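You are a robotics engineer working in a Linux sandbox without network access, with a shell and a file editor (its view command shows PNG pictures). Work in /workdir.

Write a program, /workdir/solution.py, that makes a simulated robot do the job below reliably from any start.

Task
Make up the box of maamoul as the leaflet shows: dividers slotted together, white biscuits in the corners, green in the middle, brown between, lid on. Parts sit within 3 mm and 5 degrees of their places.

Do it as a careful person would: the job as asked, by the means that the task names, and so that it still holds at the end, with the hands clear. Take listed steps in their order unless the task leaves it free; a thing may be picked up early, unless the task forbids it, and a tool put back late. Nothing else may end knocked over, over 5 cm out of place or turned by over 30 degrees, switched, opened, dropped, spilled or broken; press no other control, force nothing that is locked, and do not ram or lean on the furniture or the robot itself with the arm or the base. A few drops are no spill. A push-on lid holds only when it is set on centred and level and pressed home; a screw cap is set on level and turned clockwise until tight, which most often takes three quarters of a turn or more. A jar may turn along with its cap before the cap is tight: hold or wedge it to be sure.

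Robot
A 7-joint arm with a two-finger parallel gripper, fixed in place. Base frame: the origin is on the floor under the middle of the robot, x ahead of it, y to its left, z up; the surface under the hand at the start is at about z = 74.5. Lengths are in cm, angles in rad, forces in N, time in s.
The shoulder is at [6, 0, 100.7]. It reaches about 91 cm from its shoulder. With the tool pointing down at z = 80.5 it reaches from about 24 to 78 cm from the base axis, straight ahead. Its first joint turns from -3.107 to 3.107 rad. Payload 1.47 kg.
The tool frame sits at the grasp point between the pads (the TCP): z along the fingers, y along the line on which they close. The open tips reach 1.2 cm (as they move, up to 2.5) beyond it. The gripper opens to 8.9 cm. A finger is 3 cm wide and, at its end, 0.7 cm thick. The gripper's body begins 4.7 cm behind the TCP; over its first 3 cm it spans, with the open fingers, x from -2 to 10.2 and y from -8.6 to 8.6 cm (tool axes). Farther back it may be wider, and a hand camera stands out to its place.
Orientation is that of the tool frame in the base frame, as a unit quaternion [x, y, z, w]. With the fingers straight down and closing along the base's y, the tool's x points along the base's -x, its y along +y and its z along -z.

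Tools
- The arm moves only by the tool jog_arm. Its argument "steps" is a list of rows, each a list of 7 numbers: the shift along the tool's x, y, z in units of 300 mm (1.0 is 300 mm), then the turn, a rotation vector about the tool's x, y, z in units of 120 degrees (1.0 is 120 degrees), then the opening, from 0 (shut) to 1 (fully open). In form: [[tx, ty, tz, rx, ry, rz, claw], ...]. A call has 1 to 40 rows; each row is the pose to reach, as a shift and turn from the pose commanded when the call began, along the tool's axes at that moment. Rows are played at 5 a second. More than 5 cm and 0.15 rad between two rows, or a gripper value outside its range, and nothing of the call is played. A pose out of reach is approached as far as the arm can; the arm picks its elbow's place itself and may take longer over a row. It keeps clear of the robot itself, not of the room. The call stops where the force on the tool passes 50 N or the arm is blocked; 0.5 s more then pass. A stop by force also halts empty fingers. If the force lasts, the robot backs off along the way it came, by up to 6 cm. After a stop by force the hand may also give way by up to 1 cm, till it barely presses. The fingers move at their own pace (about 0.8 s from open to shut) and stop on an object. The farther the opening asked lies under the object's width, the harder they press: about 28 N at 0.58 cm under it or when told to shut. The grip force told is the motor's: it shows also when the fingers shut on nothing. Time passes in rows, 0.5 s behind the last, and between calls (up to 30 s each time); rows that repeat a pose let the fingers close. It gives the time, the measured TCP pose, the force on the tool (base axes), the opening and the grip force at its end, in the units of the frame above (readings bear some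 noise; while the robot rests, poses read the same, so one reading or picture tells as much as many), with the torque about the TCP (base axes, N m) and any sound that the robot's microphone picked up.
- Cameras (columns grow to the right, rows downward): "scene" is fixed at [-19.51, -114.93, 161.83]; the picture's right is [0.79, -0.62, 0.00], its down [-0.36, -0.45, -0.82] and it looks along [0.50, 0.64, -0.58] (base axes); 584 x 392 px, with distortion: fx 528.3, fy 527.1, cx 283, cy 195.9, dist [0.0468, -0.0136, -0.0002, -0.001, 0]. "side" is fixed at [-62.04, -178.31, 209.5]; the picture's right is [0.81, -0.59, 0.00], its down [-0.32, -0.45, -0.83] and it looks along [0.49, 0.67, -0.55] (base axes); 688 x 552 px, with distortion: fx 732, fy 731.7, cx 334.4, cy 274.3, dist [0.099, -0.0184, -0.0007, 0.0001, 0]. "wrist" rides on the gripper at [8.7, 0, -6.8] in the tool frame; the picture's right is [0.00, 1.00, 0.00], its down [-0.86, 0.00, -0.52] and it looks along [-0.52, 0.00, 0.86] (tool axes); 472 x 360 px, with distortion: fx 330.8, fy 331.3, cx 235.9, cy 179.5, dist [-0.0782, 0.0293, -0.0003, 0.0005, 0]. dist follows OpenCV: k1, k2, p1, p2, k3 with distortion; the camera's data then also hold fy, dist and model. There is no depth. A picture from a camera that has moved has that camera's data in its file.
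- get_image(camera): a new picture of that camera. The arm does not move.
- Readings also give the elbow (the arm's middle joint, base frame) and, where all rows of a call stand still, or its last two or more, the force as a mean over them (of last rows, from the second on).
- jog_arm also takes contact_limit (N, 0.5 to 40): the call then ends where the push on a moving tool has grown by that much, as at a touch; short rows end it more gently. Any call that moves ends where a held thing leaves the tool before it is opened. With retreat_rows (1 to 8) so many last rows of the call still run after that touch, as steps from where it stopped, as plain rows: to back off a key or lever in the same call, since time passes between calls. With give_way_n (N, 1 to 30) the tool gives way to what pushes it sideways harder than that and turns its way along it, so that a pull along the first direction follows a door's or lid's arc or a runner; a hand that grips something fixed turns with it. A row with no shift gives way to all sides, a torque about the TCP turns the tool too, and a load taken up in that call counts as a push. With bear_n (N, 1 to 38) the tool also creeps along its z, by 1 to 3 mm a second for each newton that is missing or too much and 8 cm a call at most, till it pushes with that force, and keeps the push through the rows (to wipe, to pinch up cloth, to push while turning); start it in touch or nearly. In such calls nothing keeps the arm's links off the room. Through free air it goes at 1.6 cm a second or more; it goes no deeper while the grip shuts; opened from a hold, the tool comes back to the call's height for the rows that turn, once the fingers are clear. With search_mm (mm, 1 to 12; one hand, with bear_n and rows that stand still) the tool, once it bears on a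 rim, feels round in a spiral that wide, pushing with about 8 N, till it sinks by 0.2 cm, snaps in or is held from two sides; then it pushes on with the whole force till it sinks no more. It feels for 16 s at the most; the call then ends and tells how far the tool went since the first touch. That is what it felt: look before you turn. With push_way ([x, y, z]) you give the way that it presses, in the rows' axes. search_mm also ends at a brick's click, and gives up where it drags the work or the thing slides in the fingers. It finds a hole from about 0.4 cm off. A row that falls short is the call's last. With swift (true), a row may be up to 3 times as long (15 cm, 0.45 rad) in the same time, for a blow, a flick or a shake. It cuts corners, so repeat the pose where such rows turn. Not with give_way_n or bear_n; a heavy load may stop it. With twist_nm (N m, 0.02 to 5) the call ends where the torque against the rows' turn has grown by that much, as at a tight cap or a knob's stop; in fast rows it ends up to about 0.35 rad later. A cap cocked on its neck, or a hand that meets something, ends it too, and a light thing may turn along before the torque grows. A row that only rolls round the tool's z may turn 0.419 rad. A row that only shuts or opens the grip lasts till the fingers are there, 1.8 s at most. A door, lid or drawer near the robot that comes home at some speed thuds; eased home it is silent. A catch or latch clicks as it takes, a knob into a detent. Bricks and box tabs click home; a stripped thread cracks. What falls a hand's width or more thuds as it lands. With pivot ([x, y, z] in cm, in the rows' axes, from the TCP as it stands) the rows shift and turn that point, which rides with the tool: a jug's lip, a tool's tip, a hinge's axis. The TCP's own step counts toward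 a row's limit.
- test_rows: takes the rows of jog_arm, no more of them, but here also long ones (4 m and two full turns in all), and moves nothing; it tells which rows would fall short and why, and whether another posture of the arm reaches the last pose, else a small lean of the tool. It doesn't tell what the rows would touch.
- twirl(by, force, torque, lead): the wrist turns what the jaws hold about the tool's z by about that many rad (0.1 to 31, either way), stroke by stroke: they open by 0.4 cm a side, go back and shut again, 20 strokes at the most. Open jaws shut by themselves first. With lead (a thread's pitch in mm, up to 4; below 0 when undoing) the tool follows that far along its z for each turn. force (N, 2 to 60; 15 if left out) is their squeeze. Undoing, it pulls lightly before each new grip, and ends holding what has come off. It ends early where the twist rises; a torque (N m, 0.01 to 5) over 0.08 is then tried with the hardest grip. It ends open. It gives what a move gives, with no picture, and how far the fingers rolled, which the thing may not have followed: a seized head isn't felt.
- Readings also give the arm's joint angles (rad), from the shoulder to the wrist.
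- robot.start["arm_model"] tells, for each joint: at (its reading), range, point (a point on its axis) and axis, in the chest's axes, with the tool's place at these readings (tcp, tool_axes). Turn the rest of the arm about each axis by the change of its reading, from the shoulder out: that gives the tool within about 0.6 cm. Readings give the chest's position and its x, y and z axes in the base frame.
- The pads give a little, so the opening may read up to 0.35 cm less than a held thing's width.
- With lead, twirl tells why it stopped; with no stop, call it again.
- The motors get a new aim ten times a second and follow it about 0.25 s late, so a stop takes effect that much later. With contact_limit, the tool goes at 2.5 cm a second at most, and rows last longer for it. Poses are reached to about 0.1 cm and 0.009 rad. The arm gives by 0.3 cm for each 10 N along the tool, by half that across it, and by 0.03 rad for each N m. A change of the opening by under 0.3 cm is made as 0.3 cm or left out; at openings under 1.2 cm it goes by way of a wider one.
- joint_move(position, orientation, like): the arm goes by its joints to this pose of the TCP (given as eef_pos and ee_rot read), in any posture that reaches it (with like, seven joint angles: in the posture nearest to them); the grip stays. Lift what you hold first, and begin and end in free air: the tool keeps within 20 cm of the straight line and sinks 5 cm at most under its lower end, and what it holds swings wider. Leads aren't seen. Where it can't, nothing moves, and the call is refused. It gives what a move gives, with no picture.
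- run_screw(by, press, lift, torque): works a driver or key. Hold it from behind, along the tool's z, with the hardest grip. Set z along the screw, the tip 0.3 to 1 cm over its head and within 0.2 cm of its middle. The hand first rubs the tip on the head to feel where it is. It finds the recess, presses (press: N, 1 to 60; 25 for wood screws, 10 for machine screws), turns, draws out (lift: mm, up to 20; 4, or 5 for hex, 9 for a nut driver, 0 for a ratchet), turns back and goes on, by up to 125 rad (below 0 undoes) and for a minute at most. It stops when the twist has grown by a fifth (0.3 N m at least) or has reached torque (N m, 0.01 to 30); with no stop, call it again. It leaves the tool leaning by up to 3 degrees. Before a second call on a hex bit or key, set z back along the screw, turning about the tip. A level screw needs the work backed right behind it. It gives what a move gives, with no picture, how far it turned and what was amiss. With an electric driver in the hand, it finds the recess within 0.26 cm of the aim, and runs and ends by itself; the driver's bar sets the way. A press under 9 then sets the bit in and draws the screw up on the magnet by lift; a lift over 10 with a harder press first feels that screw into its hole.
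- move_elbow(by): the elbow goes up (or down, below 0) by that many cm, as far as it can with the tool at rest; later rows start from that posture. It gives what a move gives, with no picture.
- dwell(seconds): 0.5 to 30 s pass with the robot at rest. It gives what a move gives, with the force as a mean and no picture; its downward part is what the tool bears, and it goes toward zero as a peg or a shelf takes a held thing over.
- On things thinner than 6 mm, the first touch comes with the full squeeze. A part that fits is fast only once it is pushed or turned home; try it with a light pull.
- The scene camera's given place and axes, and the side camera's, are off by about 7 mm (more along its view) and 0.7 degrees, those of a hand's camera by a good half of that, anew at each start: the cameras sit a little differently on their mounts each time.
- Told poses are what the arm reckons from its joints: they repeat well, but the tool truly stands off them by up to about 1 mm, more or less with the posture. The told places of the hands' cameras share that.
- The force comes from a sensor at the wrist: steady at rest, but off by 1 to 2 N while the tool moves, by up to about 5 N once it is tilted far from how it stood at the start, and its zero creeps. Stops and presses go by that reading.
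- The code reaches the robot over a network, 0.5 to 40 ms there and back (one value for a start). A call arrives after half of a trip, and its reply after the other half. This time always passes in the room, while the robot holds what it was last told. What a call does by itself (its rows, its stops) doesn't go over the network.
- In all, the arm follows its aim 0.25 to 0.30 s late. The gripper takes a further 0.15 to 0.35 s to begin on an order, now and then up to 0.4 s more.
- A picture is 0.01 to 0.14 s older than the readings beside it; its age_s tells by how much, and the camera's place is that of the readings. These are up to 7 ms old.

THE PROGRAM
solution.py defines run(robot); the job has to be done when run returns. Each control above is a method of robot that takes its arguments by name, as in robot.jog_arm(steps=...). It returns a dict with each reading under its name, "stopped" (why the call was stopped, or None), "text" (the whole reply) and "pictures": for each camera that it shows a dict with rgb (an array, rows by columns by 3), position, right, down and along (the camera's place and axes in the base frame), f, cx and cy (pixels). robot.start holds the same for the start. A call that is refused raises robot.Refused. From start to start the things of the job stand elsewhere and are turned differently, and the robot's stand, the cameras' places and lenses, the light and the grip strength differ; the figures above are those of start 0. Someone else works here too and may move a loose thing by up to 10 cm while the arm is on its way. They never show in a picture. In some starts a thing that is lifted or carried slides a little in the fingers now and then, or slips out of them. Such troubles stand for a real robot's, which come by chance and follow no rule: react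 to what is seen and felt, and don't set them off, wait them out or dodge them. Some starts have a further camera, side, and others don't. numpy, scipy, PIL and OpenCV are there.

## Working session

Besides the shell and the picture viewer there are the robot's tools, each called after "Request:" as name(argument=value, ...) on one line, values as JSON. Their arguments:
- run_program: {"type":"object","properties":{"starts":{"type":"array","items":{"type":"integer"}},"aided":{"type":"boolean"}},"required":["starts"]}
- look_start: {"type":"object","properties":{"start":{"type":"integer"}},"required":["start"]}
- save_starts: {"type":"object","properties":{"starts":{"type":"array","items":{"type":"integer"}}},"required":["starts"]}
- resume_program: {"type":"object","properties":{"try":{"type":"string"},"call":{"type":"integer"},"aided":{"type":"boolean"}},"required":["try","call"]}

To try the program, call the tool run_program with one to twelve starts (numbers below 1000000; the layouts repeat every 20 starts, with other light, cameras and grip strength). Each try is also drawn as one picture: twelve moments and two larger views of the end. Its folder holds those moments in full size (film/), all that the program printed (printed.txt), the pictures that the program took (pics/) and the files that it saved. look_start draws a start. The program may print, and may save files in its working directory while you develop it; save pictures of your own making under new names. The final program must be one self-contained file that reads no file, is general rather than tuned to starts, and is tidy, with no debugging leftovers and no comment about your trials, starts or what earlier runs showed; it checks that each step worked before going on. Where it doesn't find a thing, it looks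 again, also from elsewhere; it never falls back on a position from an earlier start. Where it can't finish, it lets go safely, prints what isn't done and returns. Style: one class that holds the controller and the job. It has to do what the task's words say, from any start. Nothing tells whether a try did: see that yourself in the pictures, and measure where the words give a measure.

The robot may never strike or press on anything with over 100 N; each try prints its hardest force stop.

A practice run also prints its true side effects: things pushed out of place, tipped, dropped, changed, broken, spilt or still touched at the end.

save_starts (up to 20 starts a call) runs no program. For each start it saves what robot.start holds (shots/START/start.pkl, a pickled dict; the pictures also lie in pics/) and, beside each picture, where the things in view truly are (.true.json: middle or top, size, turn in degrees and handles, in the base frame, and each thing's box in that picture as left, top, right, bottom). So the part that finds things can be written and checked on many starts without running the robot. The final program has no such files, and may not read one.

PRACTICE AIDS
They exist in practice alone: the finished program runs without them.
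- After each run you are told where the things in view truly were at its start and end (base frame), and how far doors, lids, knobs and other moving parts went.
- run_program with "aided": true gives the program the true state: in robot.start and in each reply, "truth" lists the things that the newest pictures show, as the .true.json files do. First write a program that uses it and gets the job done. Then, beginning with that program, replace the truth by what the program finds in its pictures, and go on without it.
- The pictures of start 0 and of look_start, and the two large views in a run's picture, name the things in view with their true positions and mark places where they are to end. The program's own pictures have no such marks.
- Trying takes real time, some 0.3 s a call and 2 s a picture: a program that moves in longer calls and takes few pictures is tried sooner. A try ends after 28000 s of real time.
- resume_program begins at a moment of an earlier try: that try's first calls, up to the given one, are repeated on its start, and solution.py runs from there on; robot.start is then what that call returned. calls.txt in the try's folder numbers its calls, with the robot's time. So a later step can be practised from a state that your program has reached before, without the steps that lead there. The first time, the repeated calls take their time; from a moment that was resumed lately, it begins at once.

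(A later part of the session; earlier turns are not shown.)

```bash
cd /workdir && sed -n 1,440p solution.py
```

```text
"""Makes up the box of maamoul: long dividers, short dividers, biscuits, lid.

Lengths are in cm, angles in rad, forces in N, and poses are 4 x 4 matrices in
the base frame.  Things are found by matching their known edges to pictures.
"""
from contextlib import suppress
from types import SimpleNamespace

import cv2
import numpy as np
from numpy.linalg import inv, norm
from scipy import fft
from scipy.spatial.transform import Rotation

# The box, about the middle of its rim: half sizes and the grooves' places.
BOX_OUTER, BOX_GROOVED, BOX_INNER = (10.2, 9.3), (9.8, 8.9), (9.4, 8.5)
BOX_HEIGHT, BOX_DEPTH = 4.6, 4.0
GROOVE, GROOVE_WIDTH = (3.2, 2.9), 0.49
DIVIDER_HEIGHT, DIVIDER_THICKNESS, SLOT_WIDTH, CHAMFER = 2.6, 0.4, 0.46, 0.15
TABLE_HEIGHT, TRAY_FLOOR = 74.5, 0.5
LID_HEIGHT, LID_LIP, KNOB_WIDTH, KNOB_HEIGHT = 1.2, 0.6, 2.4, 2.1
BISCUIT_RADIUS = 1.95
UP = np.array([0.0, 0.0, 1.0])


# ---------------------------------------------------------------- geometry

def step(x=0.0, y=0.0, z=0.0, rx=0.0, ry=0.0, rz=0.0):
    """The pose with this shift and this rotation vector."""
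    pose = np.eye(4)
    pose[:3, :3] = cv2.Rodrigues(np.array([rx, ry, rz], float))[0]
    pose[:3, 3] = x, y, z
    return pose


def raised(pose, by):
    return step(z=by) @ pose


def apply(pose, points):
    return np.asarray(points, float) @ pose[:3, :3].T + pose[:3, 3]


def yaw_of(pose):
    return np.arctan2(-pose[0, 1], pose[1, 1])


def turn_of(pose):
    return Rotation.from_matrix(pose[:3, :3]).as_rotvec()


def tilt_of(pose):
    return np.arccos(min(1.0, abs(pose[2, 2])))


def apart(a, b):
    """The level distance between two poses."""
    return norm(a[:2, 3] - b[:2, 3])


def wrap(angle, period=2 * np.pi):
    return (angle + period / 2) % period - period / 2


def unit(vectors):
    return vectors / np.maximum(norm(vectors, axis=-1, keepdims=True), 1e-9)


def varied(record, **changes):
    return SimpleNamespace(**{**vars(record), **changes})


def hidden(eye, points, blocks):
    """Which points lie behind one of the blocks (pairs of corners)."""
    if not len(blocks):
        return np.zeros(len(points), bool)
    corners = np.sort(np.array(blocks, float), axis=1) + [[0.02], [-0.02]]
    t = (corners[:, :, None] - points) / (eye - points + 1e-9)
    enter, leave = t.min(1).max(2), t.max(1).min(2)
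    return ((leave > np.maximum(enter, 0)) & (enter < 1)).any(0)


# ------------------------------------------------------------------ shapes

def edge_shape(lines, blocks, thin=False, **more):
    """A shape of lines (start, end, samples, sign) and of opaque blocks.

    Sign 1 says that, seen from above, the brighter side is left of the line;
    sign 0 leaves it open.
    """
    points, along, signs = [], [], []
    for start, end, count, sign in lines:
        span = np.subtract(end, start)
        points += [start + span * (i + 0.5) / count for i in range(count)]
        along += [unit(span)] * count
        signs += [sign] * count
    return SimpleNamespace(points=np.array(points), along=np.array(along),
                           signs=np.array(signs), blocks=blocks, round=False, thin=thin, **more)


def polygon(corners, count, sign=0):
    return [(a, b, count, sign) for a, b in zip(corners, corners[1:] + corners[:1])]


def rectangle(x, y, z, count, sign=0):
    return polygon([(x, y, z), (-x, y, z), (-x, -y, z), (x, -y, z)], count, sign)


def circle(radius, z, count):
    angles = 2 * np.pi * np.arange(count) / count
    return np.c_[radius * np.cos(angles), radius * np.sin(angles), np.full(count, z)]


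def box_shape():
    lines = (rectangle(*BOX_OUTER, 0, 26) + rectangle(*BOX_INNER, 0, 30)
             + rectangle(*BOX_INNER, -BOX_DEPTH, 16))
    blocks = []
    for axis, side in ((0, 1), (0, -1), (1, 1), (1, -1)):
        def at(out, across, z):
            return (side * out, across, z) if axis == 0 else (across, side * out, z)

        inner, back, outer = BOX_INNER[axis], BOX_GROOVED[axis], BOX_OUTER[axis]
        middles, end = (-GROOVE[1 - axis], GROOVE[1 - axis]), BOX_OUTER[1 - axis]
        cheeks = [m + s * GROOVE_WIDTH / 2 for m in middles for s in (-1, 1)]
        lines += [(at(back, m - 0.1, 0), at(back, m + 0.1, 0), 2, 0) for m in middles]
        lines += [(at(inner, c, 0), at(inner, c, -3.4), 8, 0) for c in cheeks]
        lines += [(at(inner + 0.1, c, 0), at(back - 0.1, c, 0), 2, 0) for c in cheeks]
        blocks.append((at(back, -end, 0), at(outer, end, -BOX_HEIGHT)))
        stops = [-end] + cheeks + [end]
        blocks += [(at(inner, a, 0), at(outer, b, -BOX_HEIGHT))
                   for a, b in zip(stops[::2], stops[1::2])]
    return edge_shape(lines, blocks, name="box", stands=BOX_HEIGHT, sway=0, least=110, enough=0.54)


def face_shape(end, slot, slots_up):
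    """A divider that lies flat, about the middle of its face, with its top edge toward y."""
    h, w = DIVIDER_HEIGHT / 2, SLOT_WIDTH / 2
    corners = [(-end, h, 0), (-end, -h, 0), (end, -h, 0), (end, h, 0)]
    for x in (slot, -slot):
        corners += [(x + w, h, 0), (x + w, 0, 0), (x - w, 0, 0), (x - w, h, 0)]
    sides = polygon(list(np.multiply(corners, 1 if slots_up else -1)), 0)
    return edge_shape([(a, b, round(4 * norm(b - a) ** 0.6), 1) for a, b, _, _ in sides], [],
                      least=70, enough=0.65)


def divider_shape(name, length, slot, slots_up):
    """A divider about the middle of its top edge, with x along it."""
    end, t, h, c = length / 2, DIVIDER_THICKNESS / 2, DIVIDER_HEIGHT, CHAMFER
    mouth = SLOT_WIDTH / 2 + c
    whole = [(c - end, end - c)]
    pieces = [(c - end, -slot - mouth), (mouth - slot, slot - mouth), (slot + mouth, end - c)]
    tops, feet = (pieces, whole) if slots_up else (whole, pieces)
    slot_z = (-0.2, -1.2) if slots_up else (-1.4, -2.4)
    lines = []
    for s in (1, -1):
        lines += [((s * b, s * t, 0), (s * a, s * t, 0), round(4 * (b - a)), 1)
                  for a, b in tops]
        lines += [((a, s * t, -h), (b, s * t, -h), round(2 * (b - a)), 0) for a, b in feet]
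        lines.append(((s * end, -0.1, c - h), (s * end, 0.1, c - h), 3, 0))
        lines += [((s * (b + c), -s * 0.1, -c), (s * (b + c), s * 0.1, -c), 4, 1) for _, b in tops]
        for y in (t, -t):
            lines.append(((s * end, y, -0.3), (s * end, y, 0.3 - h), 5, 0))
            lines += [((s * x, y, slot_z[0]), (s * x, y, slot_z[1]), 2, 0)
                      for x in (slot - SLOT_WIDTH / 2, slot + SLOT_WIDTH / 2)]
    blocks = [((-end, -t, -h / 2), (end, t, -h))] + [((a, -t, 0), (b, t, -h)) for a, b in tops]
    skin = np.array([(x, 0, 0) for a, b in pieces for x in np.linspace(a + 0.2, b - 0.2, 8)])
    return edge_shape(lines, blocks, name=name, thin=True, stands=h, end=end, skin=skin,
                      tint=(0.14, -0.3), least=40, enough=0.72, face=face_shape(end, slot, slots_up))


def lid_shape():
    """The lid's inlay of stars and lines, about the middle of its top."""
    lines = []
    for x, y in ((9.33, 8.38), (8.70, 7.75)):
        lines += rectangle(x + 0.1, y + 0.1, 0, 16, 1) + rectangle(x - 0.1, y - 0.1, 0, 16, -1)
    tips = np.tile([1.48, 0.87], 8) * np.exp(1j * np.pi / 8 * np.arange(16))
    for i, j in np.ndindex(5, 5):
        star = tips + 3.3 * (i - 2) + 2.95j * (j - 2)
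        if (i, j) != (2, 2):
            lines += polygon([(p.real, p.imag, 0) for p in star], 1, 1)
    r = KNOB_WIDTH / 2
    blocks = [((-r, -r, 0), (r, r, KNOB_HEIGHT)),
              ((*BOX_OUTER, 0), (-BOX_OUTER[0], -BOX_OUTER[1], LID_LIP - LID_HEIGHT))]
    return edge_shape(lines, blocks, name="lid", stands=LID_HEIGHT, sway=0.002, least=120, enough=0.68)


def biscuit_shape(name, heights, radii, **more):
    """A body of revolution, about the middle of its foot."""
    cloud = np.vstack([circle(r, z, 48) for z, r in zip(heights, radii)])
    skin = np.vstack([circle(r, 1.3, 12) for r in (0.7, 1.4)])
    return SimpleNamespace(name=name, round=True, thin=False, cloud=cloud, skin=skin, stands=0.0,
                           height=heights[-1], blocks=[((-1.9, -1.9, 0), (1.9, 1.9, 2))],
                           least=30, **more)


def with_parts(box, parts):
    """The box's shape with parts (shape, seat) in it: they hide edges, and dividers add some."""
    whole = varied(box)
    for shape, seat in parts:
        whole.blocks = whole.blocks + list(apply(seat, shape.blocks))
        if shape.thin:
            top = shape.signs != 0
            whole.points = np.r_[whole.points, apply(seat, shape.points[top])]
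            whole.along = np.r_[whole.along, shape.along[top] @ seat[:3, :3].T]
            whole.signs = np.r_[whole.signs, shape.signs[top]]
            whole.thin = True
    return whole


def outline(shape, eye):
    """Edge points, their directions and signs, for an eye in the shape's axes."""
    if not shape.round:
        return shape.points, shape.along, shape.signs
    sight = unit(shape.cloud.mean(0) - eye)
    a = unit(np.cross(sight, [1.0, 0.01, 0.0]))
    angles = 2 * np.pi * np.arange(56)[:, None] / 56
    outward = np.cos(angles) * a + np.sin(angles) * np.cross(sight, a)
    rays = shape.cloud - eye
    rim = (outward @ (rays / (rays @ sight)[:, None]).T).argmax(1)
    return shape.cloud[rim], np.cross(outward, sight), np.zeros(len(rim))


BOX = box_shape()
LONG = divider_shape("long divider", 19.5, GROOVE[0], slots_up=True)
SHORT = divider_shape("short divider", 17.7, GROOVE[1], slots_up=False)
LID = lid_shape()
FALLEN_LID = varied(LID, sway=0.1, stands=(LID_HEIGHT, LID_HEIGHT + BOX_DEPTH))
WHITE = biscuit_shape("white biscuit", (0, 0.4, 1.2, 1.73, 2.12, 2.4, 2.6),
                      (1.79, 1.93, 1.87, 1.67, 1.37, 0.97, 0.4),
                      tint=(0.04, -0.09), enough=0.45, held_at=0.35)
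BROWN = biscuit_shape("brown biscuit", (0, 0.4, 1.2, 1.55, 1.8, 1.93, 2.0),
                      (1.83, 1.98, 1.95, 1.87, 1.72, 1.5, 0.9),
                      tint=(0.44, -0.57), enough=0.7, held_at=0.5)
GREEN = biscuit_shape("green biscuit", (0, 0.4, 1.06, 1.48, 1.8, 2.03, 2.2),
                      (1.8, 1.97, 1.94, 1.85, 1.7, 1.46, 0.95),
                      tint=(-0.14, -0.77), enough=0.6, held_at=0.45)
BISCUITS = WHITE, BROWN, GREEN


# ---------------------------------------------------------------- pictures

def make_view(picture):
    """A picture with its camera; screens lists (pose, blocks) that hide things."""
    u, _, vt = np.linalg.svd(np.array([picture[k] for k in ("right", "down", "along")]).T)
    camera = step(*picture["position"])
    camera[:3, :3] = u @ vt
    return SimpleNamespace(rgb=np.float32(picture["rgb"]), camera=camera, screens=[],
                           focal=np.array([picture["f"], picture.get("fy", picture["f"])]),
                           centre=np.array([picture["cx"], picture["cy"]]),
                           dist=picture.get("dist", np.zeros(5)))


def screened(view, pose, shape):
    """The picture with one more thing known to hide what lies behind it."""
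    return varied(view, screens=view.screens + [(pose, shape.blocks)])


def project(view, points, camera=None):
    seen = apply(inv(view.camera if camera is None else camera), points)
    flat = np.clip(seen[..., :2] / np.maximum(seen[..., 2:], 1e-3), -1.2, 1.2)
    x, y = flat[..., 0], flat[..., 1]
    k1, k2, p1, p2, k3 = view.dist
    r2 = x * x + y * y
    bulge = 1 + r2 * (k1 + r2 * (k2 + r2 * k3)) + 2 * (p1 * y + p2 * x)
    return np.stack([x * bulge + p2 * r2, y * bulge + p1 * r2], -1) * view.focal + view.centre


def in_sight(view, points, margin=3):
    pixels = project(view, points)
    size = np.array(view.rgb.shape[1::-1])
    seen = ((pixels > margin) & (pixels < size - 1 - margin)).all(1)
    for pose, blocks in view.screens:
        back = inv(pose)
        seen[seen] = ~hidden(apply(back, view.camera[:3, 3]), apply(back, points[seen]), blocks)
    return seen


def colours(view, pixels):
    grid = np.float32(pixels).reshape(len(pixels), -1, 2)
    found = cv2.remap(view.rgb, grid, None, cv2.INTER_CUBIC, borderMode=cv2.BORDER_REPLICATE)
    return np.maximum(found, 0).reshape(pixels.shape[:-1] + (3,))


def tint_of(rgb):
    """Red and blue against green, as logarithms: a colour without its brightness."""
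    return np.log((rgb[..., ::2] + 1) / (rgb[..., 1:2] + 1))


def has_colour(rgb, shape):
    return norm(tint_of(rgb) - shape.tint, axis=-1) < 0.2 + 0.12 * norm(shape.tint)


def visible_edges(view, shape, pose, margin=3):
    """The shape's edge points in sight, with their pixels, normals and signs."""
    eye = apply(inv(pose), view.camera[:3, 3])
    points, along, signs = outline(shape, eye)
    pixels = project(view, apply(pose, points))
    tangents = project(view, apply(pose, points + 0.1 * along)) - pixels
    keep = in_sight(view, apply(pose, points), margin)
    keep &= norm(np.cross(along, unit(points - eye)), axis=1) > 0.2
    if not shape.round:
        keep &= ~hidden(eye, points, shape.blocks)
    if shape.thin:
        # Over a side that shows only as a sliver, a top edge is too like the foot's.
        side_shows = (unit(eye - points) * np.cross(along, UP)).sum(1) * signs
        keep &= (side_shows <= 0) | (side_shows > 0.15)
    normals = unit(tangents)[:, ::-1] * [1, -1]
    return points[keep], pixels[keep], normals[keep], signs[keep]


def nearest_edges(view, pixels, normals, signs, reach, by_tint=False):
    """The offset along each normal to the best edge there, and its strength."""
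    offsets = np.arange(-reach - 1, reach + 1.1, 0.5)
    sideways = (normals[:, ::-1] * [1, -1])[:, None, None] * np.arange(-1.5, 2)[:, None]
    grid = (pixels[:, None] + normals[:, None] * offsets[:, None])[:, :, None] + sideways
    profile = colours(view, grid).mean(2)
    if by_tint:
        profile = np.dstack([150 * tint_of(profile), 0.3 * profile.mean(2)])
    change = profile[:, 2:] - profile[:, :-2]
    strength = norm(change, axis=2) * (change.sum(2) * signs[:, None] >= 0)
    before, here, after = strength[:, :-2], strength[:, 1:-1], strength[:, 2:]
    offsets = offsets[2:-2]
    peaks = here * (here > before) * (here >= after)
    best = np.arange(len(pixels)), (peaks * np.exp(-0.5 * (offsets / reach) ** 2)).argmax(1)
    bend = np.minimum(before[best] - 2 * here[best] + after[best], -1e-6)
    return offsets[best[1]] + np.clip(0.25 * (before[best] - after[best]) / bend, -1, 1), peaks[best]


def fit(views, shape, pose, play, reaches=(6, 4, 2, 2), mount_play=(0,) * 6):
    """Lays a shape's edges on those of the pictures.

    Play says how far the pose may be off along and about its own axes, and
    mount_play the same for the camera.  Gives the pose and the camera's correction.
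    """
    play = np.r_[play, mount_play]
    free = np.flatnonzero(play)
    change = np.zeros(12)
    for reach in reaches:
        matches = []
        for view in views:
            shifted = varied(view, camera=view.camera @ step(*change[6:]))
            points, pixels, normals, signs = visible_edges(shifted, shape, pose @ step(*change[:6]))
            if len(points):
                offsets, strength = nearest_edges(view, pixels, normals, signs, reach, shape.round)
                matches.append((view, points, pixels + normals * offsets[:, None], normals,
                                np.clip((strength - 2) / 12, 0, 1)))
        if not matches:
            break

        def errors(trial):
            thing, mount = pose @ step(*trial[:6]), step(*trial[6:])
            return np.concatenate([((project(v, apply(thing, p), v.camera @ mount) - e) * n).sum(1)
                                   for v, p, e, n, _ in matches])

        trust = np.concatenate([match[4] for match in matches])
        error = errors(change)
        slope = np.array([errors(change + 1e-5 * e) - error for e in np.eye(12)[free]]).T / 1e-5
        stiffness, move = 1 / play[free] ** 2, np.zeros(len(free))
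        for scale in reach * np.array([1, 0.6, 0.4, 0.3, 0.2, 0.2]):
            scale = max(scale, 1.2) if shape.round else scale
            weighted = slope.T * trust / (1 + ((error + slope @ move) / scale) ** 2)
            move = -np.linalg.solve(weighted @ slope + np.diag(stiffness),
                                    weighted @ error + stiffness * change[free])
        change[free] += move
    return pose @ step(*change[:6]), step(*change[6:])


def agreement(view, shape, pose):
    """How well a picture's edges follow the shape's: about 0 by chance, 1 at best."""
    _, pixels, normals, signs = visible_edges(view, shape, pose)
    if not len(pixels):
        return 0.0
    span = 0.8
    if shape.round:
        # A biscuit's rim is crimped, so it is judged in a blurred picture.
        span = 0.25 * view.focal[0] / max(5, norm(pose[:3, 3] - view.camera[:3, 3]))
        view = SimpleNamespace(rgb=cv2.GaussianBlur(view.rgb, (0, 0), 0.6 * span))
    ways = span * np.stack([normals, normals[:, ::-1] * [1, -1]])
    sides = colours(view, pixels + np.stack([ways, -ways]))
    if shape.round:
        sides = 126 * np.concatenate([tint_of(sides), np.log(sides.mean(3, keepdims=True) + 1) / 4], 3)
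    across, along = sides[0] - sides[1]
    a, b = (across ** 2).sum(1), (along ** 2).sum(1)
    match = (a - b) / (a + b + 40)
    match = np.where(across.sum(1) * signs < 0, -abs(match), match)
    return match.sum() / max(len(match), shape.least)


def skin_match(view, shape, pose):
    """The share of the shape's surface in sight that has the shape's colour."""
    points = apply(pose, shape.skin)
    seen = in_sight(view, points)
    return (has_colour(colours(view, project(view, points)), shape) & seen).sum() / max(seen.sum(), 6)


def is_fluted(view, pose):
    """Whether the sixteen ridges of a white biscuit show, which a patch of glare lacks."""
    rings = apply(pose, [circle(r, z, 64) for r, z in ((1.37, 2.1), (1.55, 1.85), (1.7, 1.6))])
    light = np.log(colours(view, project(view, rings)).mean((0, 2)) + 1)
    ripple = np.clip(2 * light - np.roll(light, 2) - np.roll(light, -2), -0.15, 0.15)
    power = abs(fft.rfft(ripple * in_sight(view, rings[1]))) ** 2
    return power[13:19].sum() > 0.3 * (power.sum() + 4)


def is_ringed(view, pose):
    """Whether the rings on a brown biscuit's top show, which its foot lacks."""
    rings = apply(pose, [circle(r, 1.9, 24) for r in np.linspace(0.1, 1.5, 15)])
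    light = np.median(np.log(colours(view, project(view, rings)).mean(2) + 1), axis=1)
    return np.diff(light, 2).std() > 0.035


def shows(view, shape, pose):
    """Whether the picture bears out that the shape has this pose."""
    return (agreement(view, shape, pose) > shape.enough
            and (not hasattr(shape, "skin") or skin_match(view, shape, pose) > 0.75)
            and (shape is not WHITE or is_fluted(view, pose)))


def from_above(view, centre, span, cell):
    """The picture laid on a level square: colours, what is in sight, and the points."""
    ticks = (np.arange(fft.next_fast_len(round(span / cell))) * cell) - span / 2
    points = centre + np.stack([*np.meshgrid(ticks, ticks, indexing="ij"),
                                np.zeros((len(ticks),) * 2)], -1)
    seen = in_sight(view, points.reshape(-1, 3)).reshape(points.shape[:2])
    return colours(view, project(view, points)), seen, points


def guesses(view, shape, centre, span, count, cell=0.2):
    """The likeliest level poses of a shape within a square, at its centre's height."""
    if shape.round:
        facing = np.exp(2j * np.pi * np.arange(64) / 64)
        spots, signs, yaws, lift = BISCUIT_RADIUS * facing, 0, [0.0], 0.9
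    else:
        top = abs(shape.points[:, 2]) < 0.2
        spots, facing = shape.points[top] @ [1, 1j, 0], shape.along[top] @ [1j, -1, 0]
        signs, yaws, lift = shape.signs[top], np.radians(np.arange(0, 180, 10 * cell)), 0.0
    rgb, seen, points = from_above(view, centre + lift * UP, span, cell)
    dx, dy = np.gradient(cv2.GaussianBlur(np.log(rgb + 20), (0, 0), 0.8), axis=(0, 1))
    slopes = (dx + 1j * dy) * seen[..., None]
    if np.any(signs):
```

```bash
cd /workdir && sed -n 441,880p solution.py
```

```text
        power, field = 1, slopes.sum(2) / (abs(slopes.sum(2)) + 0.2)
    else:
        power, field, signs = 2, (slopes ** 2).sum(2) / ((abs(slopes) ** 2).sum(2) + 0.003), 1
    spectrum = fft.fft2(np.complex64(field))
    best, best_yaw = np.full(seen.shape, -np.inf), np.zeros(seen.shape)
    for yaw in yaws:
        turned = np.round(spots * np.exp(1j * yaw) / cell)
        stencil = np.zeros(seen.shape, np.complex64)
        np.add.at(stencil, (turned.real.astype(int), turned.imag.astype(int)),
                  signs * (facing * np.exp(1j * yaw)) ** power)
        score = fft.ifft2(spectrum * fft.fft2(stencil).conj()).real
        best_yaw[score > best] = yaw
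        best = np.maximum(best, score)
    peaks = np.flatnonzero(best >= cv2.dilate(best, np.ones((5, 5))))
    peaks = peaks[np.argsort(-best.flat[peaks])[:count]]
    return [step(*points.reshape(-1, 3)[i] - lift * UP, rz=best_yaw.flat[i]) for i in peaks]


def is_whole(view, shape, pose):
    """Whether a divider ends where it should, which tells long from short."""
    points = apply(pose, [(s * (shape.end + d), 0, -0.05) for d in (-0.5, 0.5) for s in (1, -1)])
    light = colours(view, project(view, points))[:, 0]
    return in_sight(view, points).all() and (light[:2] > 1.12 * light[2:]).all()


def sightings(view, shape, centre, span):
    """The poses, best first, at which the picture shows such things standing level."""
    count, play, reaches = ((20, (1, 1, 0.2, 0, 0, 0), (6, 4, 2, 2)) if shape.round else
                            (6, (1, 1, 0.2, 0, 0, 0.1), (6, 4, 2, 2)) if hasattr(shape, "end") else
                            (6, (1, 1, 1, shape.sway, shape.sway, 0.1), (12, 8, 6, 4, 2, 2)))
    poses = [fit([view], shape, guess, play, reaches)[0]
             for guess in guesses(view, shape, centre, span, count)]
    found = []
    for pose in sorted(poses, key=lambda p: -agreement(view, shape, p)):
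        if (shows(view, shape, pose) and (not hasattr(shape, "end") or is_whole(view, shape, pose))
                and all(apart(pose, other) > 3 for other in found)):
            found.append(pose)
    return found


def lying(views, face, centre, table):
    """The pose of the face of a divider that two of the pictures show lying about flat, or None."""
    def merit(pose):
        return np.mean(sorted(agreement(view, face, pose) for view in views)[-2:]) * (tilt_of(pose) < 0.7)

    rough = [fit([view], face, guess @ step(rz=turn), (1, 1, 1, 0, 0.05, 0.1), (10, 6, 4))[0]
             for view in views for height in (1, 3, 5)
             for guess in guesses(view, face, np.r_[centre, table + height], 60, 3)
             for turn in (0, np.pi)]
    pose = max((fit(views, face, p, (1, 1, 1, 0.2, 0.2, 0.1), (12, 8, 6, 4, 2, 2))[0] for p in rough),
               key=merit)
    return pose if merit(pose) > face.enough else None


def tumbled(views, shape, middle):
    """The pose of a biscuit that may lie any way up, from slanted pictures all round it, or None."""
    def merit(pose):
        return np.mean([agreement(view, shape, pose) + 0.15 * (shape is WHITE and is_fluted(view, pose))
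                        for view in views]) + 0.01 * pose[2, 2]

    rough = [middle @ step(rz=2.4 * i) @ step(ry=np.arccos(1 - i / 8)) @ step(z=-1) for i in range(17)]
    pose = max((fit(views, shape, p, (1, 1, 1, 0.4, 0.4, 0), (24, 18, 14, 10, 7, 5, 4, 3, 3))[0]
                for p in rough), key=merit)
    if merit(pose) < 0.5:
        return None
    if shape is not BROWN:
        return pose
    # Its outline is much the same either way up, so the end that shows best decides.
    flip = step(z=1.9, rx=np.pi)
    view, end = max(((view, end) for view in views for end in (pose, pose @ flip)),
                    key=lambda pair: unit((inv(pair[1]) @ pair[0].camera)[:3, 3])[2])
    return end if is_ringed(view, end) else end @ flip


# ---------------------------------------------------------------- the hand
# The hand's frame is the tool's turned over: x toward the camera, z up the fingers.

OVER = np.diag([1.0, -1.0, -1.0, 1.0])
EYE = np.array([[0, -0.8559, -0.5171, 8.655], [-1, 0, 0, 0], [0, 0.5171, -0.8559, 6.85], [0, 0, 0, 1]])
SHOULDER = np.array([6.0, 0.0, 100.7])
FULL_OPENING, FINGER_WIDTH, FINGER_TINT = 8.9, 3.0, (0.1, -0.125)
MOST_STRETCH, FULL_STRETCH = 63.8, 64.6
WORK_WIDTH = 20.0
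ATTEMPTS, MISHAPS = 16, 7
SLIP = "left the tool"


def tip_reach(opening):
    return np.interp(opening, [2, 3.9, 4.5, 6, FULL_OPENING], [2.42, 2.32, 2.24, 2.0, 1.2])


def lowest_point(hand, opening):
    """The height of the fingertips' lower corner."""
    return apply(hand, [(s * FINGER_WIDTH / 2, 0, -tip_reach(opening)) for s in (1, -1)])[:, 2].min()


def finger_blocks(opening):
    inner, tip = opening / 2, tip_reach(opening) + 0.2
    return [block for s in (1, -1) for block in (
        ((-1.75, s * (inner - 0.15), -tip), (1.75, s * (inner + 0.95), 6)),
        ((-1.75, s * inner, 2 - tip), (1.75, s * (inner + 2.2), 6)))]


def colour_balance(view, hand, opening):
    """The gains that take a camera's colour cast away, judged by the grey fingers."""
    points = [(x, s * (opening / 2 + 0.15), z) for s in (1, -1)
              for x in np.linspace(-0.5, 1, 7) for z in np.linspace(-0.5, 1, 7)]
    tint = np.median(tint_of(colours(view, project(view, apply(hand, points)))), axis=0)
    red, blue = np.exp(0.8 * (FINGER_TINT - tint))
    return np.float32([red, 1, blue])


def bearing(pose):
    return np.arctan2(pose[1, 3], pose[0, 3] - SHOULDER[0])


def twist(hand):
    """How far the wrist is turned from having the camera away from the robot."""
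    return wrap(yaw_of(hand) - bearing(hand))


def stretch(hand):
    """The distance from the shoulder to the wrist that this pose takes."""
    flange = apply(hand, 24.7 * UP) - SHOULDER
    return norm(flange - 7.6 * unit(np.cross(np.cross(UP, flange), hand[:3, 2])))


def facing(place, turn=0.0):
    """The level pose at this place whose x points away from the robot, plus a turn."""
    return step(*place[:3, 3], rz=bearing(place) + turn)


def least_twisted(pose, hand_on_thing=np.eye(4)):
    """A thing's pose or its half turn, whichever is easier on the wrist that holds it."""
    return min(pose, pose @ step(rz=np.pi), key=lambda p: abs(twist(p @ hand_on_thing)))


def leaned(tips, opening):
    """The hand with its fingertips at a pose, leaning no more than reach demands."""
    hands = [tips @ step(ry=-lean) @ step(z=tip_reach(opening)) for lean in np.arange(0, 0.56, 0.05)]
    return min(hands, key=lambda hand: max(stretch(raised(hand, 7)), MOST_STRETCH))


def within_reach(hand, limit=MOST_STRETCH):
    """The pose, drawn toward the robot as far as the arm's length demands."""
    while stretch(hand) > limit:
        hand = step(*-0.2 * facing(hand)[:3, 0]) @ hand
    return hand


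def viewpoint(place, distance, lean):
    """A hand within reach whose camera, on the place's x side, looks at the place."""
    return within_reach(place @ step(ry=-lean) @ step(*-apply(EYE, distance * UP)))


def path(start, end, stride):
    """Poses on the straight way between two hands, turning the way the wrist can."""
    def parts(hand):
        heading = bearing(hand) + twist(hand)
        return np.r_[hand[:3, 3], heading, turn_of(step(rz=-heading) @ hand)]

    a, b = parts(start), parts(end)
    count = int(max(norm((b - a)[:3]) / stride, norm((b - a)[3:]) / 0.13)) + 1
    return [step(*p[:3], rz=p[3]) @ step(0, 0, 0, *p[4:]) for p in np.linspace(a, b, count + 1)[1:]]


class MaamoulPacker:
    """The arm's controller and the job.

    A step that fails raises RuntimeError, and a search that finds nothing LookupError.
    """

    def __init__(self, robot):
        self.robot = robot
        self.troubles = RuntimeError, robot.Refused
        self.state = robot.start
        view = make_view(robot.start["pictures"]["wrist"])
        self.hand = view.camera @ inv(EYE)
        self.balance = colour_balance(view, self.hand, robot.start["opening"])
        self.reading_bias = self.hand[:3, 3] - robot.start["eef_pos"]
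        self.aim, self.opening = self.hand, FULL_OPENING
        self.mount = np.eye(4)
        self.table = TABLE_HEIGHT
        self.box = None
        self.homes = {}
        self.packed = []
        self.held = None
        self.mishaps, self.blocked = 0, []
        self.upset = set()

    # ------------------------------------------------------------ moving

    def note(self, reply, aim):
        """Takes in a reply; rows count from the commanded pose, so that is kept track of."""
        self.state = reply
        hand = step(*reply["eef_pos"] + self.reading_bias)
        hand[:3, :3] = Rotation.from_quat(reply["ee_rot"]).as_matrix()
        self.hand = hand @ OVER
        lag = inv(self.hand) @ aim
        self.aim = self.hand @ step(*np.clip(lag[:3, 3], -0.08, 0.08),
                                    *np.clip(turn_of(lag), -0.007, 0.007))

    def jog(self, poses, openings=None, **options):
        """Plays poses as rows; tells whether they were played without the touch asked for."""
        rows = []
        for pose, opening in zip(poses, openings or [self.opening] * len(poses)):
            change = OVER @ inv(self.aim) @ pose @ OVER
            rows.append(np.r_[change[:3, 3] / 30, turn_of(change) / np.radians(120),
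                              opening / FULL_OPENING].tolist())
        self.note(self.robot.jog_arm(steps=rows, **options), poses[-1])
        stop = None if openings else self.state["stopped"]
        if stop and SLIP in stop:
            self.held = None
            raise RuntimeError(stop)
        if stop and "contact_limit" not in options:
            raise RuntimeError(stop)
        if not self.state["stopped"] and norm((self.hand - poses[-1])[:3, 3]) > 2:
            raise RuntimeError("the arm does not reach there")
        return not stop

    def go(self, *hands, stride=2.6):
        """Moves through free air by way of these poses."""
        poses = [within_reach(pose, FULL_STRETCH) for a, b in zip((self.aim,) + hands, hands)
                 for pose in path(a, b, stride) + [b]]
        for i in range(0, len(poses), 22):
            self.jog(poses[i:i + 22])

    def travel(self, hand, height=11.0):
        """Goes to a pose, crossing no lower than this height over the table."""
        ends = [raised(end, max(0, self.table + height - end[2, 3])) for end in (self.aim, hand)]
        self.go(*ends, hand)

    def rise(self, height):
        """Goes straight up, if the hand is under this height over the table."""
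        if self.aim[2, 3] < self.table + height - 0.5:
            self.go(raised(self.aim, self.table + height - self.aim[2, 3]), stride=2)

    def feel(self, hand, force, stride=0.3):
        """Moves slowly to a pose unless it meets this force; tells whether it got there."""
        poses = path(self.aim, hand, stride)
        return all(self.jog(poses[i:i + 40], contact_limit=force) for i in range(0, len(poses), 40))

    def settle(self, hand):
        """Goes to a pose as exactly as the arm's steps allow."""
        self.go(hand)
        for _ in range(3):
            miss = inv(self.hand) @ hand
            if norm(miss[:2, 3]) + 9 * abs(yaw_of(miss)) < 0.1:
                break
            self.jog([self.aim @ step(*0.6 * miss[:3, 3], *0.6 * turn_of(miss))])

    def grip(self, *openings):
        self.opening = openings[-1]
        self.jog([self.aim] * len(openings), openings)

    def swing_to(self, place):
        """Turns the whole arm toward a place, feeling its way, since a wall may be close by."""
        poses = [step(*SHOULDER, rz=turn) @ step(*-SHOULDER) @ self.aim
                 for turn in np.linspace(0, bearing(place) - bearing(self.aim), 25)]
        if not self.jog(poses, contact_limit=8):
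            raise RuntimeError("the way to the work is not free")

    def rest(self):
        """Brings the hand up and back, with the elbow upright and the camera outward."""
        self.rise(20)
        heading = bearing(self.hand)
        hand = step(*SHOULDER, rz=heading) @ step(x=36, z=9)
        reply = self.robot.joint_move(
            position=(hand[:3, 3] - self.reading_bias).tolist(),
            orientation=Rotation.from_matrix((hand @ OVER)[:3, :3]).as_quat().tolist(),
            like=[float(heading), -0.4, 0.0, 2.05, 0.0, 1.48, 0.0])
        self.note(reply, hand)
        if reply["stopped"]:
            raise RuntimeError(reply["stopped"])

    # ----------------------------------------------------------- looking

    def look(self):
        view = make_view(self.robot.get_image(camera="wrist")["pictures"]["wrist"])
        self.hand = view.camera @ inv(EYE)
        view.camera = view.camera @ self.mount
        view.rgb *= self.balance
        view.screens = [(self.hand, finger_blocks(self.state["opening"]))]
        return view

    def look_from(self, hand, height=11.0):
        if abs(apply(inv(facing(self.hand)), self.state["elbow"])[1]) > 12 and not self.held:
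            self.rest()
        self.travel(hand, height)
        return self.look()

    def off_row(self, point):
        """How far a point lies from the row of work that runs from the biscuits to the lid."""
        a, b = (self.homes[shape.name][:2, 3] for shape in (BROWN, LID))
        share = np.clip((point[:2] - a) @ (b - a) / norm(b - a) ** 2, 0, 1)
        return norm(point[:2] - a - share * (b - a))

    def overhang(self, hand):
        """How far a hand's camera stands out toward the leaflet, or past the row of work."""
        camera = apply(hand, (10, 0, 6))
        return max(0, apply(inv(self.box), camera)[1] - 12, self.off_row(camera) - WORK_WIDTH)

    def standing(self, view, shape):
        """The things of this shape, not yet packed, that a picture shows near the work."""
        heights = self.table + np.atleast_1d(shape.stands) + (0 if shape is BOX else TRAY_FLOOR)
        eye, along = view.camera[:3, 3], view.camera[:3, 2]
        taken = [self.box @ seat for other, seat in self.packed if other.round == shape.round]
        return [pose for distance in (heights - eye[2]) / along[2]
                for pose in sightings(view, shape, eye + distance * along, 24 + distance)
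                if self.off_row(pose[:3, 3]) < WORK_WIDTH
                and (shape is BOX or all(apart(pose, place) > 1.5 for place in taken))]

    def views_for(self, shape):
        """Pictures of where the shape belongs, then of all round the work."""
        if not self.held:
            self.rise(10)
            self.opening = FULL_OPENING
        yield self.look_from(viewpoint(facing(self.homes[shape.name]), 34, 0.4))
        for name in dict.fromkeys(s.name for s in (shape, BOX, LONG, SHORT)):
            for turn in (0, -1.2, -2.3, 1.2, 2.3):
                yield self.look_from(viewpoint(facing(self.homes[name], turn) @ step(x=-7), 36, 0.1))

    def find(self, shape):
        """Looks for things of this shape that are not packed yet; gives them and the picture."""
        for view in self.views_for(shape):
            found = self.standing(view, shape)
            if found:
                return found, view
        raise LookupError(f"no {shape.name} is to be seen")

    def confirm(self, view, shape, pose, play):
        """The pose of a thing seen before, from a closer picture that has to show it."""
        pose, _ = fit([view], shape, pose, play, (9, 6, 4, 3) if shape.round else (6, 4, 2, 2))
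        if agreement(view, shape, pose) < (0.5 if shape.thin else shape.enough):
            raise RuntimeError(f"the {shape.name} is not where it was")
        return pose

    def see_box(self, view):
        """Follows the box in a picture; tells whether it shows."""
        shape = with_parts(BOX, self.packed)
        if self.held:
            view = screened(view, self.hand @ self.held.pose, self.held.shape)
        level = step(*self.box[:2, 3], self.table + BOX_HEIGHT, rz=yaw_of(self.box))
        pose, _ = fit([view], shape, level, (0.5, 0.5, 0.03, 0, 0, 0.05))
        if not shows(view, shape, pose):
            found = sightings(view, with_parts(BOX, self.packed[:4]), level[:3, 3], 50)
            if not found:
                return False
            pose = min(found[0], found[0] @ step(rz=np.pi), key=lambda p: abs(yaw_of(inv(level) @ p)))
        self.box = self.homes[BOX.name] = pose
        return True

    def look_at_box(self):
        for view in self.views_for(BOX):
            if self.see_box(view):
                return view
        raise LookupError("the box is not to be seen")

    def look_over(self, hand_at_box, height=11.0):
        """A picture from a pose that is given in the box's axes, following the box if it has moved."""
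        for _ in range(3):
            box, view = self.box, self.look_from(self.box @ hand_at_box, height)
            if self.held:
                self.see_held(view)
            if not self.see_box(view):
                self.look_at_box()
            if apart(box @ step(x=8), self.box @ step(x=8)) < 0.6:
                return view
        raise RuntimeError("the box does not stay in place")

    def find_row(self):
        """Finds roughly where things belong, from the box and the lid in the scene camera's picture."""
        scene = make_view(self.robot.get_image(camera="scene")["pictures"]["scene"])

        def likeliest(shape):
            return guesses(scene, shape, np.array([50, 0, self.table + shape.stands]), 170, 12, 0.4)

        lid = likeliest(LID)[0]
        box = max(likeliest(BOX), key=lambda p: 18 < apart(p, lid) < 60)
        lid, box = step(*lid[:2, 3], self.table), step(*box[:2, 3], self.table)
        row = unit(box[:3, 3] - lid[:3, 3])
        self.homes = {shape.name: step(*offset * row) @ place for shape, place, offset in (
            (LID, lid, 0), (SHORT, lid, 14), (BOX, box, 0), (LONG, box, 20), (BROWN, box, 29))}

    def survey(self):
        """Finds the row of work; then the box exactly, and how the camera sits on the hand."""
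        self.mount = np.eye(4)
        self.rise(20)
        self.find_row()
        self.swing_to(self.homes[BOX.name])
        self.rest()
        box = self.find(BOX)[0][0]
        back = least_twisted(box @ step(rz=np.pi / 2))
        views = [self.look_from(viewpoint(back @ step(rz=turn) @ step(x=1.5), distance, lean))
                 for turn, distance, lean in ((0, 25, 0.55), (-2.0, 30, 0), (-1.6, 18, 0),
                                              (0, 21, -0.15), (1.6, 18, 0), (2.0, 30, 0))]
        self.box, self.mount = fit(views, BOX, back @ step(rz=-np.pi / 2), (2, 2, 2, 0, 0, 0.1),
                                   (14, 10, 7, 5, 3, 2, 2), (1, 1, 1, 0.02, 0.02, 0.02))
        for view in views:
            view.camera = view.camera @ self.mount
        if np.mean([agreement(view, BOX, self.box) for view in views]) < BOX.enough:
            raise RuntimeError("the pictures of the box do not agree")
        self.table = self.box[2, 3] - BOX_HEIGHT
        for shape in (LONG, BROWN):
            found, _ = self.find(shape)
            self.homes[shape.name] = step(*np.mean(found, axis=0)[:2, 3], self.table + TRAY_FLOOR,
                                          rz=yaw_of(found[0]))
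        self.homes[WHITE.name] = self.homes[GREEN.name] = self.homes[BROWN.name]

    def seated(self, view, shape, seat):
        """The pose, in a seat's axes, of the part that a picture shows in it, or None."""
        play = ((1, 1, 0, 0, 0, 0) if shape.round else (0.03, 0.01, 1, 0, 0.1, 0) if shape.thin
                else (0.5, 0.5, 0.5, 0.1, 0.1, 0.1))
        if shape is not LID:
            others = with_parts(BOX, [part for part in self.packed if part[1] is not seat])
            view = screened(view, self.box, others)
        pose = max((fit([view], shape, self.box @ seat, play, reaches)[0]
                    for reaches in ((14, 9, 5, 3, 2), (5, 4, 3, 2))),
                   key=lambda p: agreement(view, shape, p))
        return inv(self.box @ seat) @ pose if shows(view, shape, pose) else None

    def inspect(self, shape, seat, turn):
        """Takes a close look at a seat, from a side that the turn varies."""
        place = self.box @ seat
        if shape is LID:
            return self.seated(self.look_from(viewpoint(facing(place, turn), 30, 0.3)), shape, seat)
        if shape.round:
            hand = viewpoint(facing(place, turn) @ step(x=-3), 20, 0.3)
        else:
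            hand = viewpoint(least_twisted(place @ step(rz=np.pi / 2 + turn / 2)), 24, 0)
        return self.seated(self.look_over(inv(self.box) @ hand), shape, seat)

    # ----------------------------------------------------------- holding

    def hindrance(self, hand, opening):
        """What speaks against a grasp: the box in the fingers' way, and earlier touches there."""
        edges = apply(inv(hand) @ self.box, with_parts(BOX, self.packed).points)
        edges = abs(edges[edges[:, 2] > -tip_reach(opening) - 0.2, :2])
        room = norm(np.maximum(edges - (FINGER_WIDTH / 2, opening / 2 + 0.8), 0), axis=1)
        touches = sum(apart(hand, other) < 2 and abs(wrap(yaw_of(inv(other) @ hand), np.pi)) < 0.5
```

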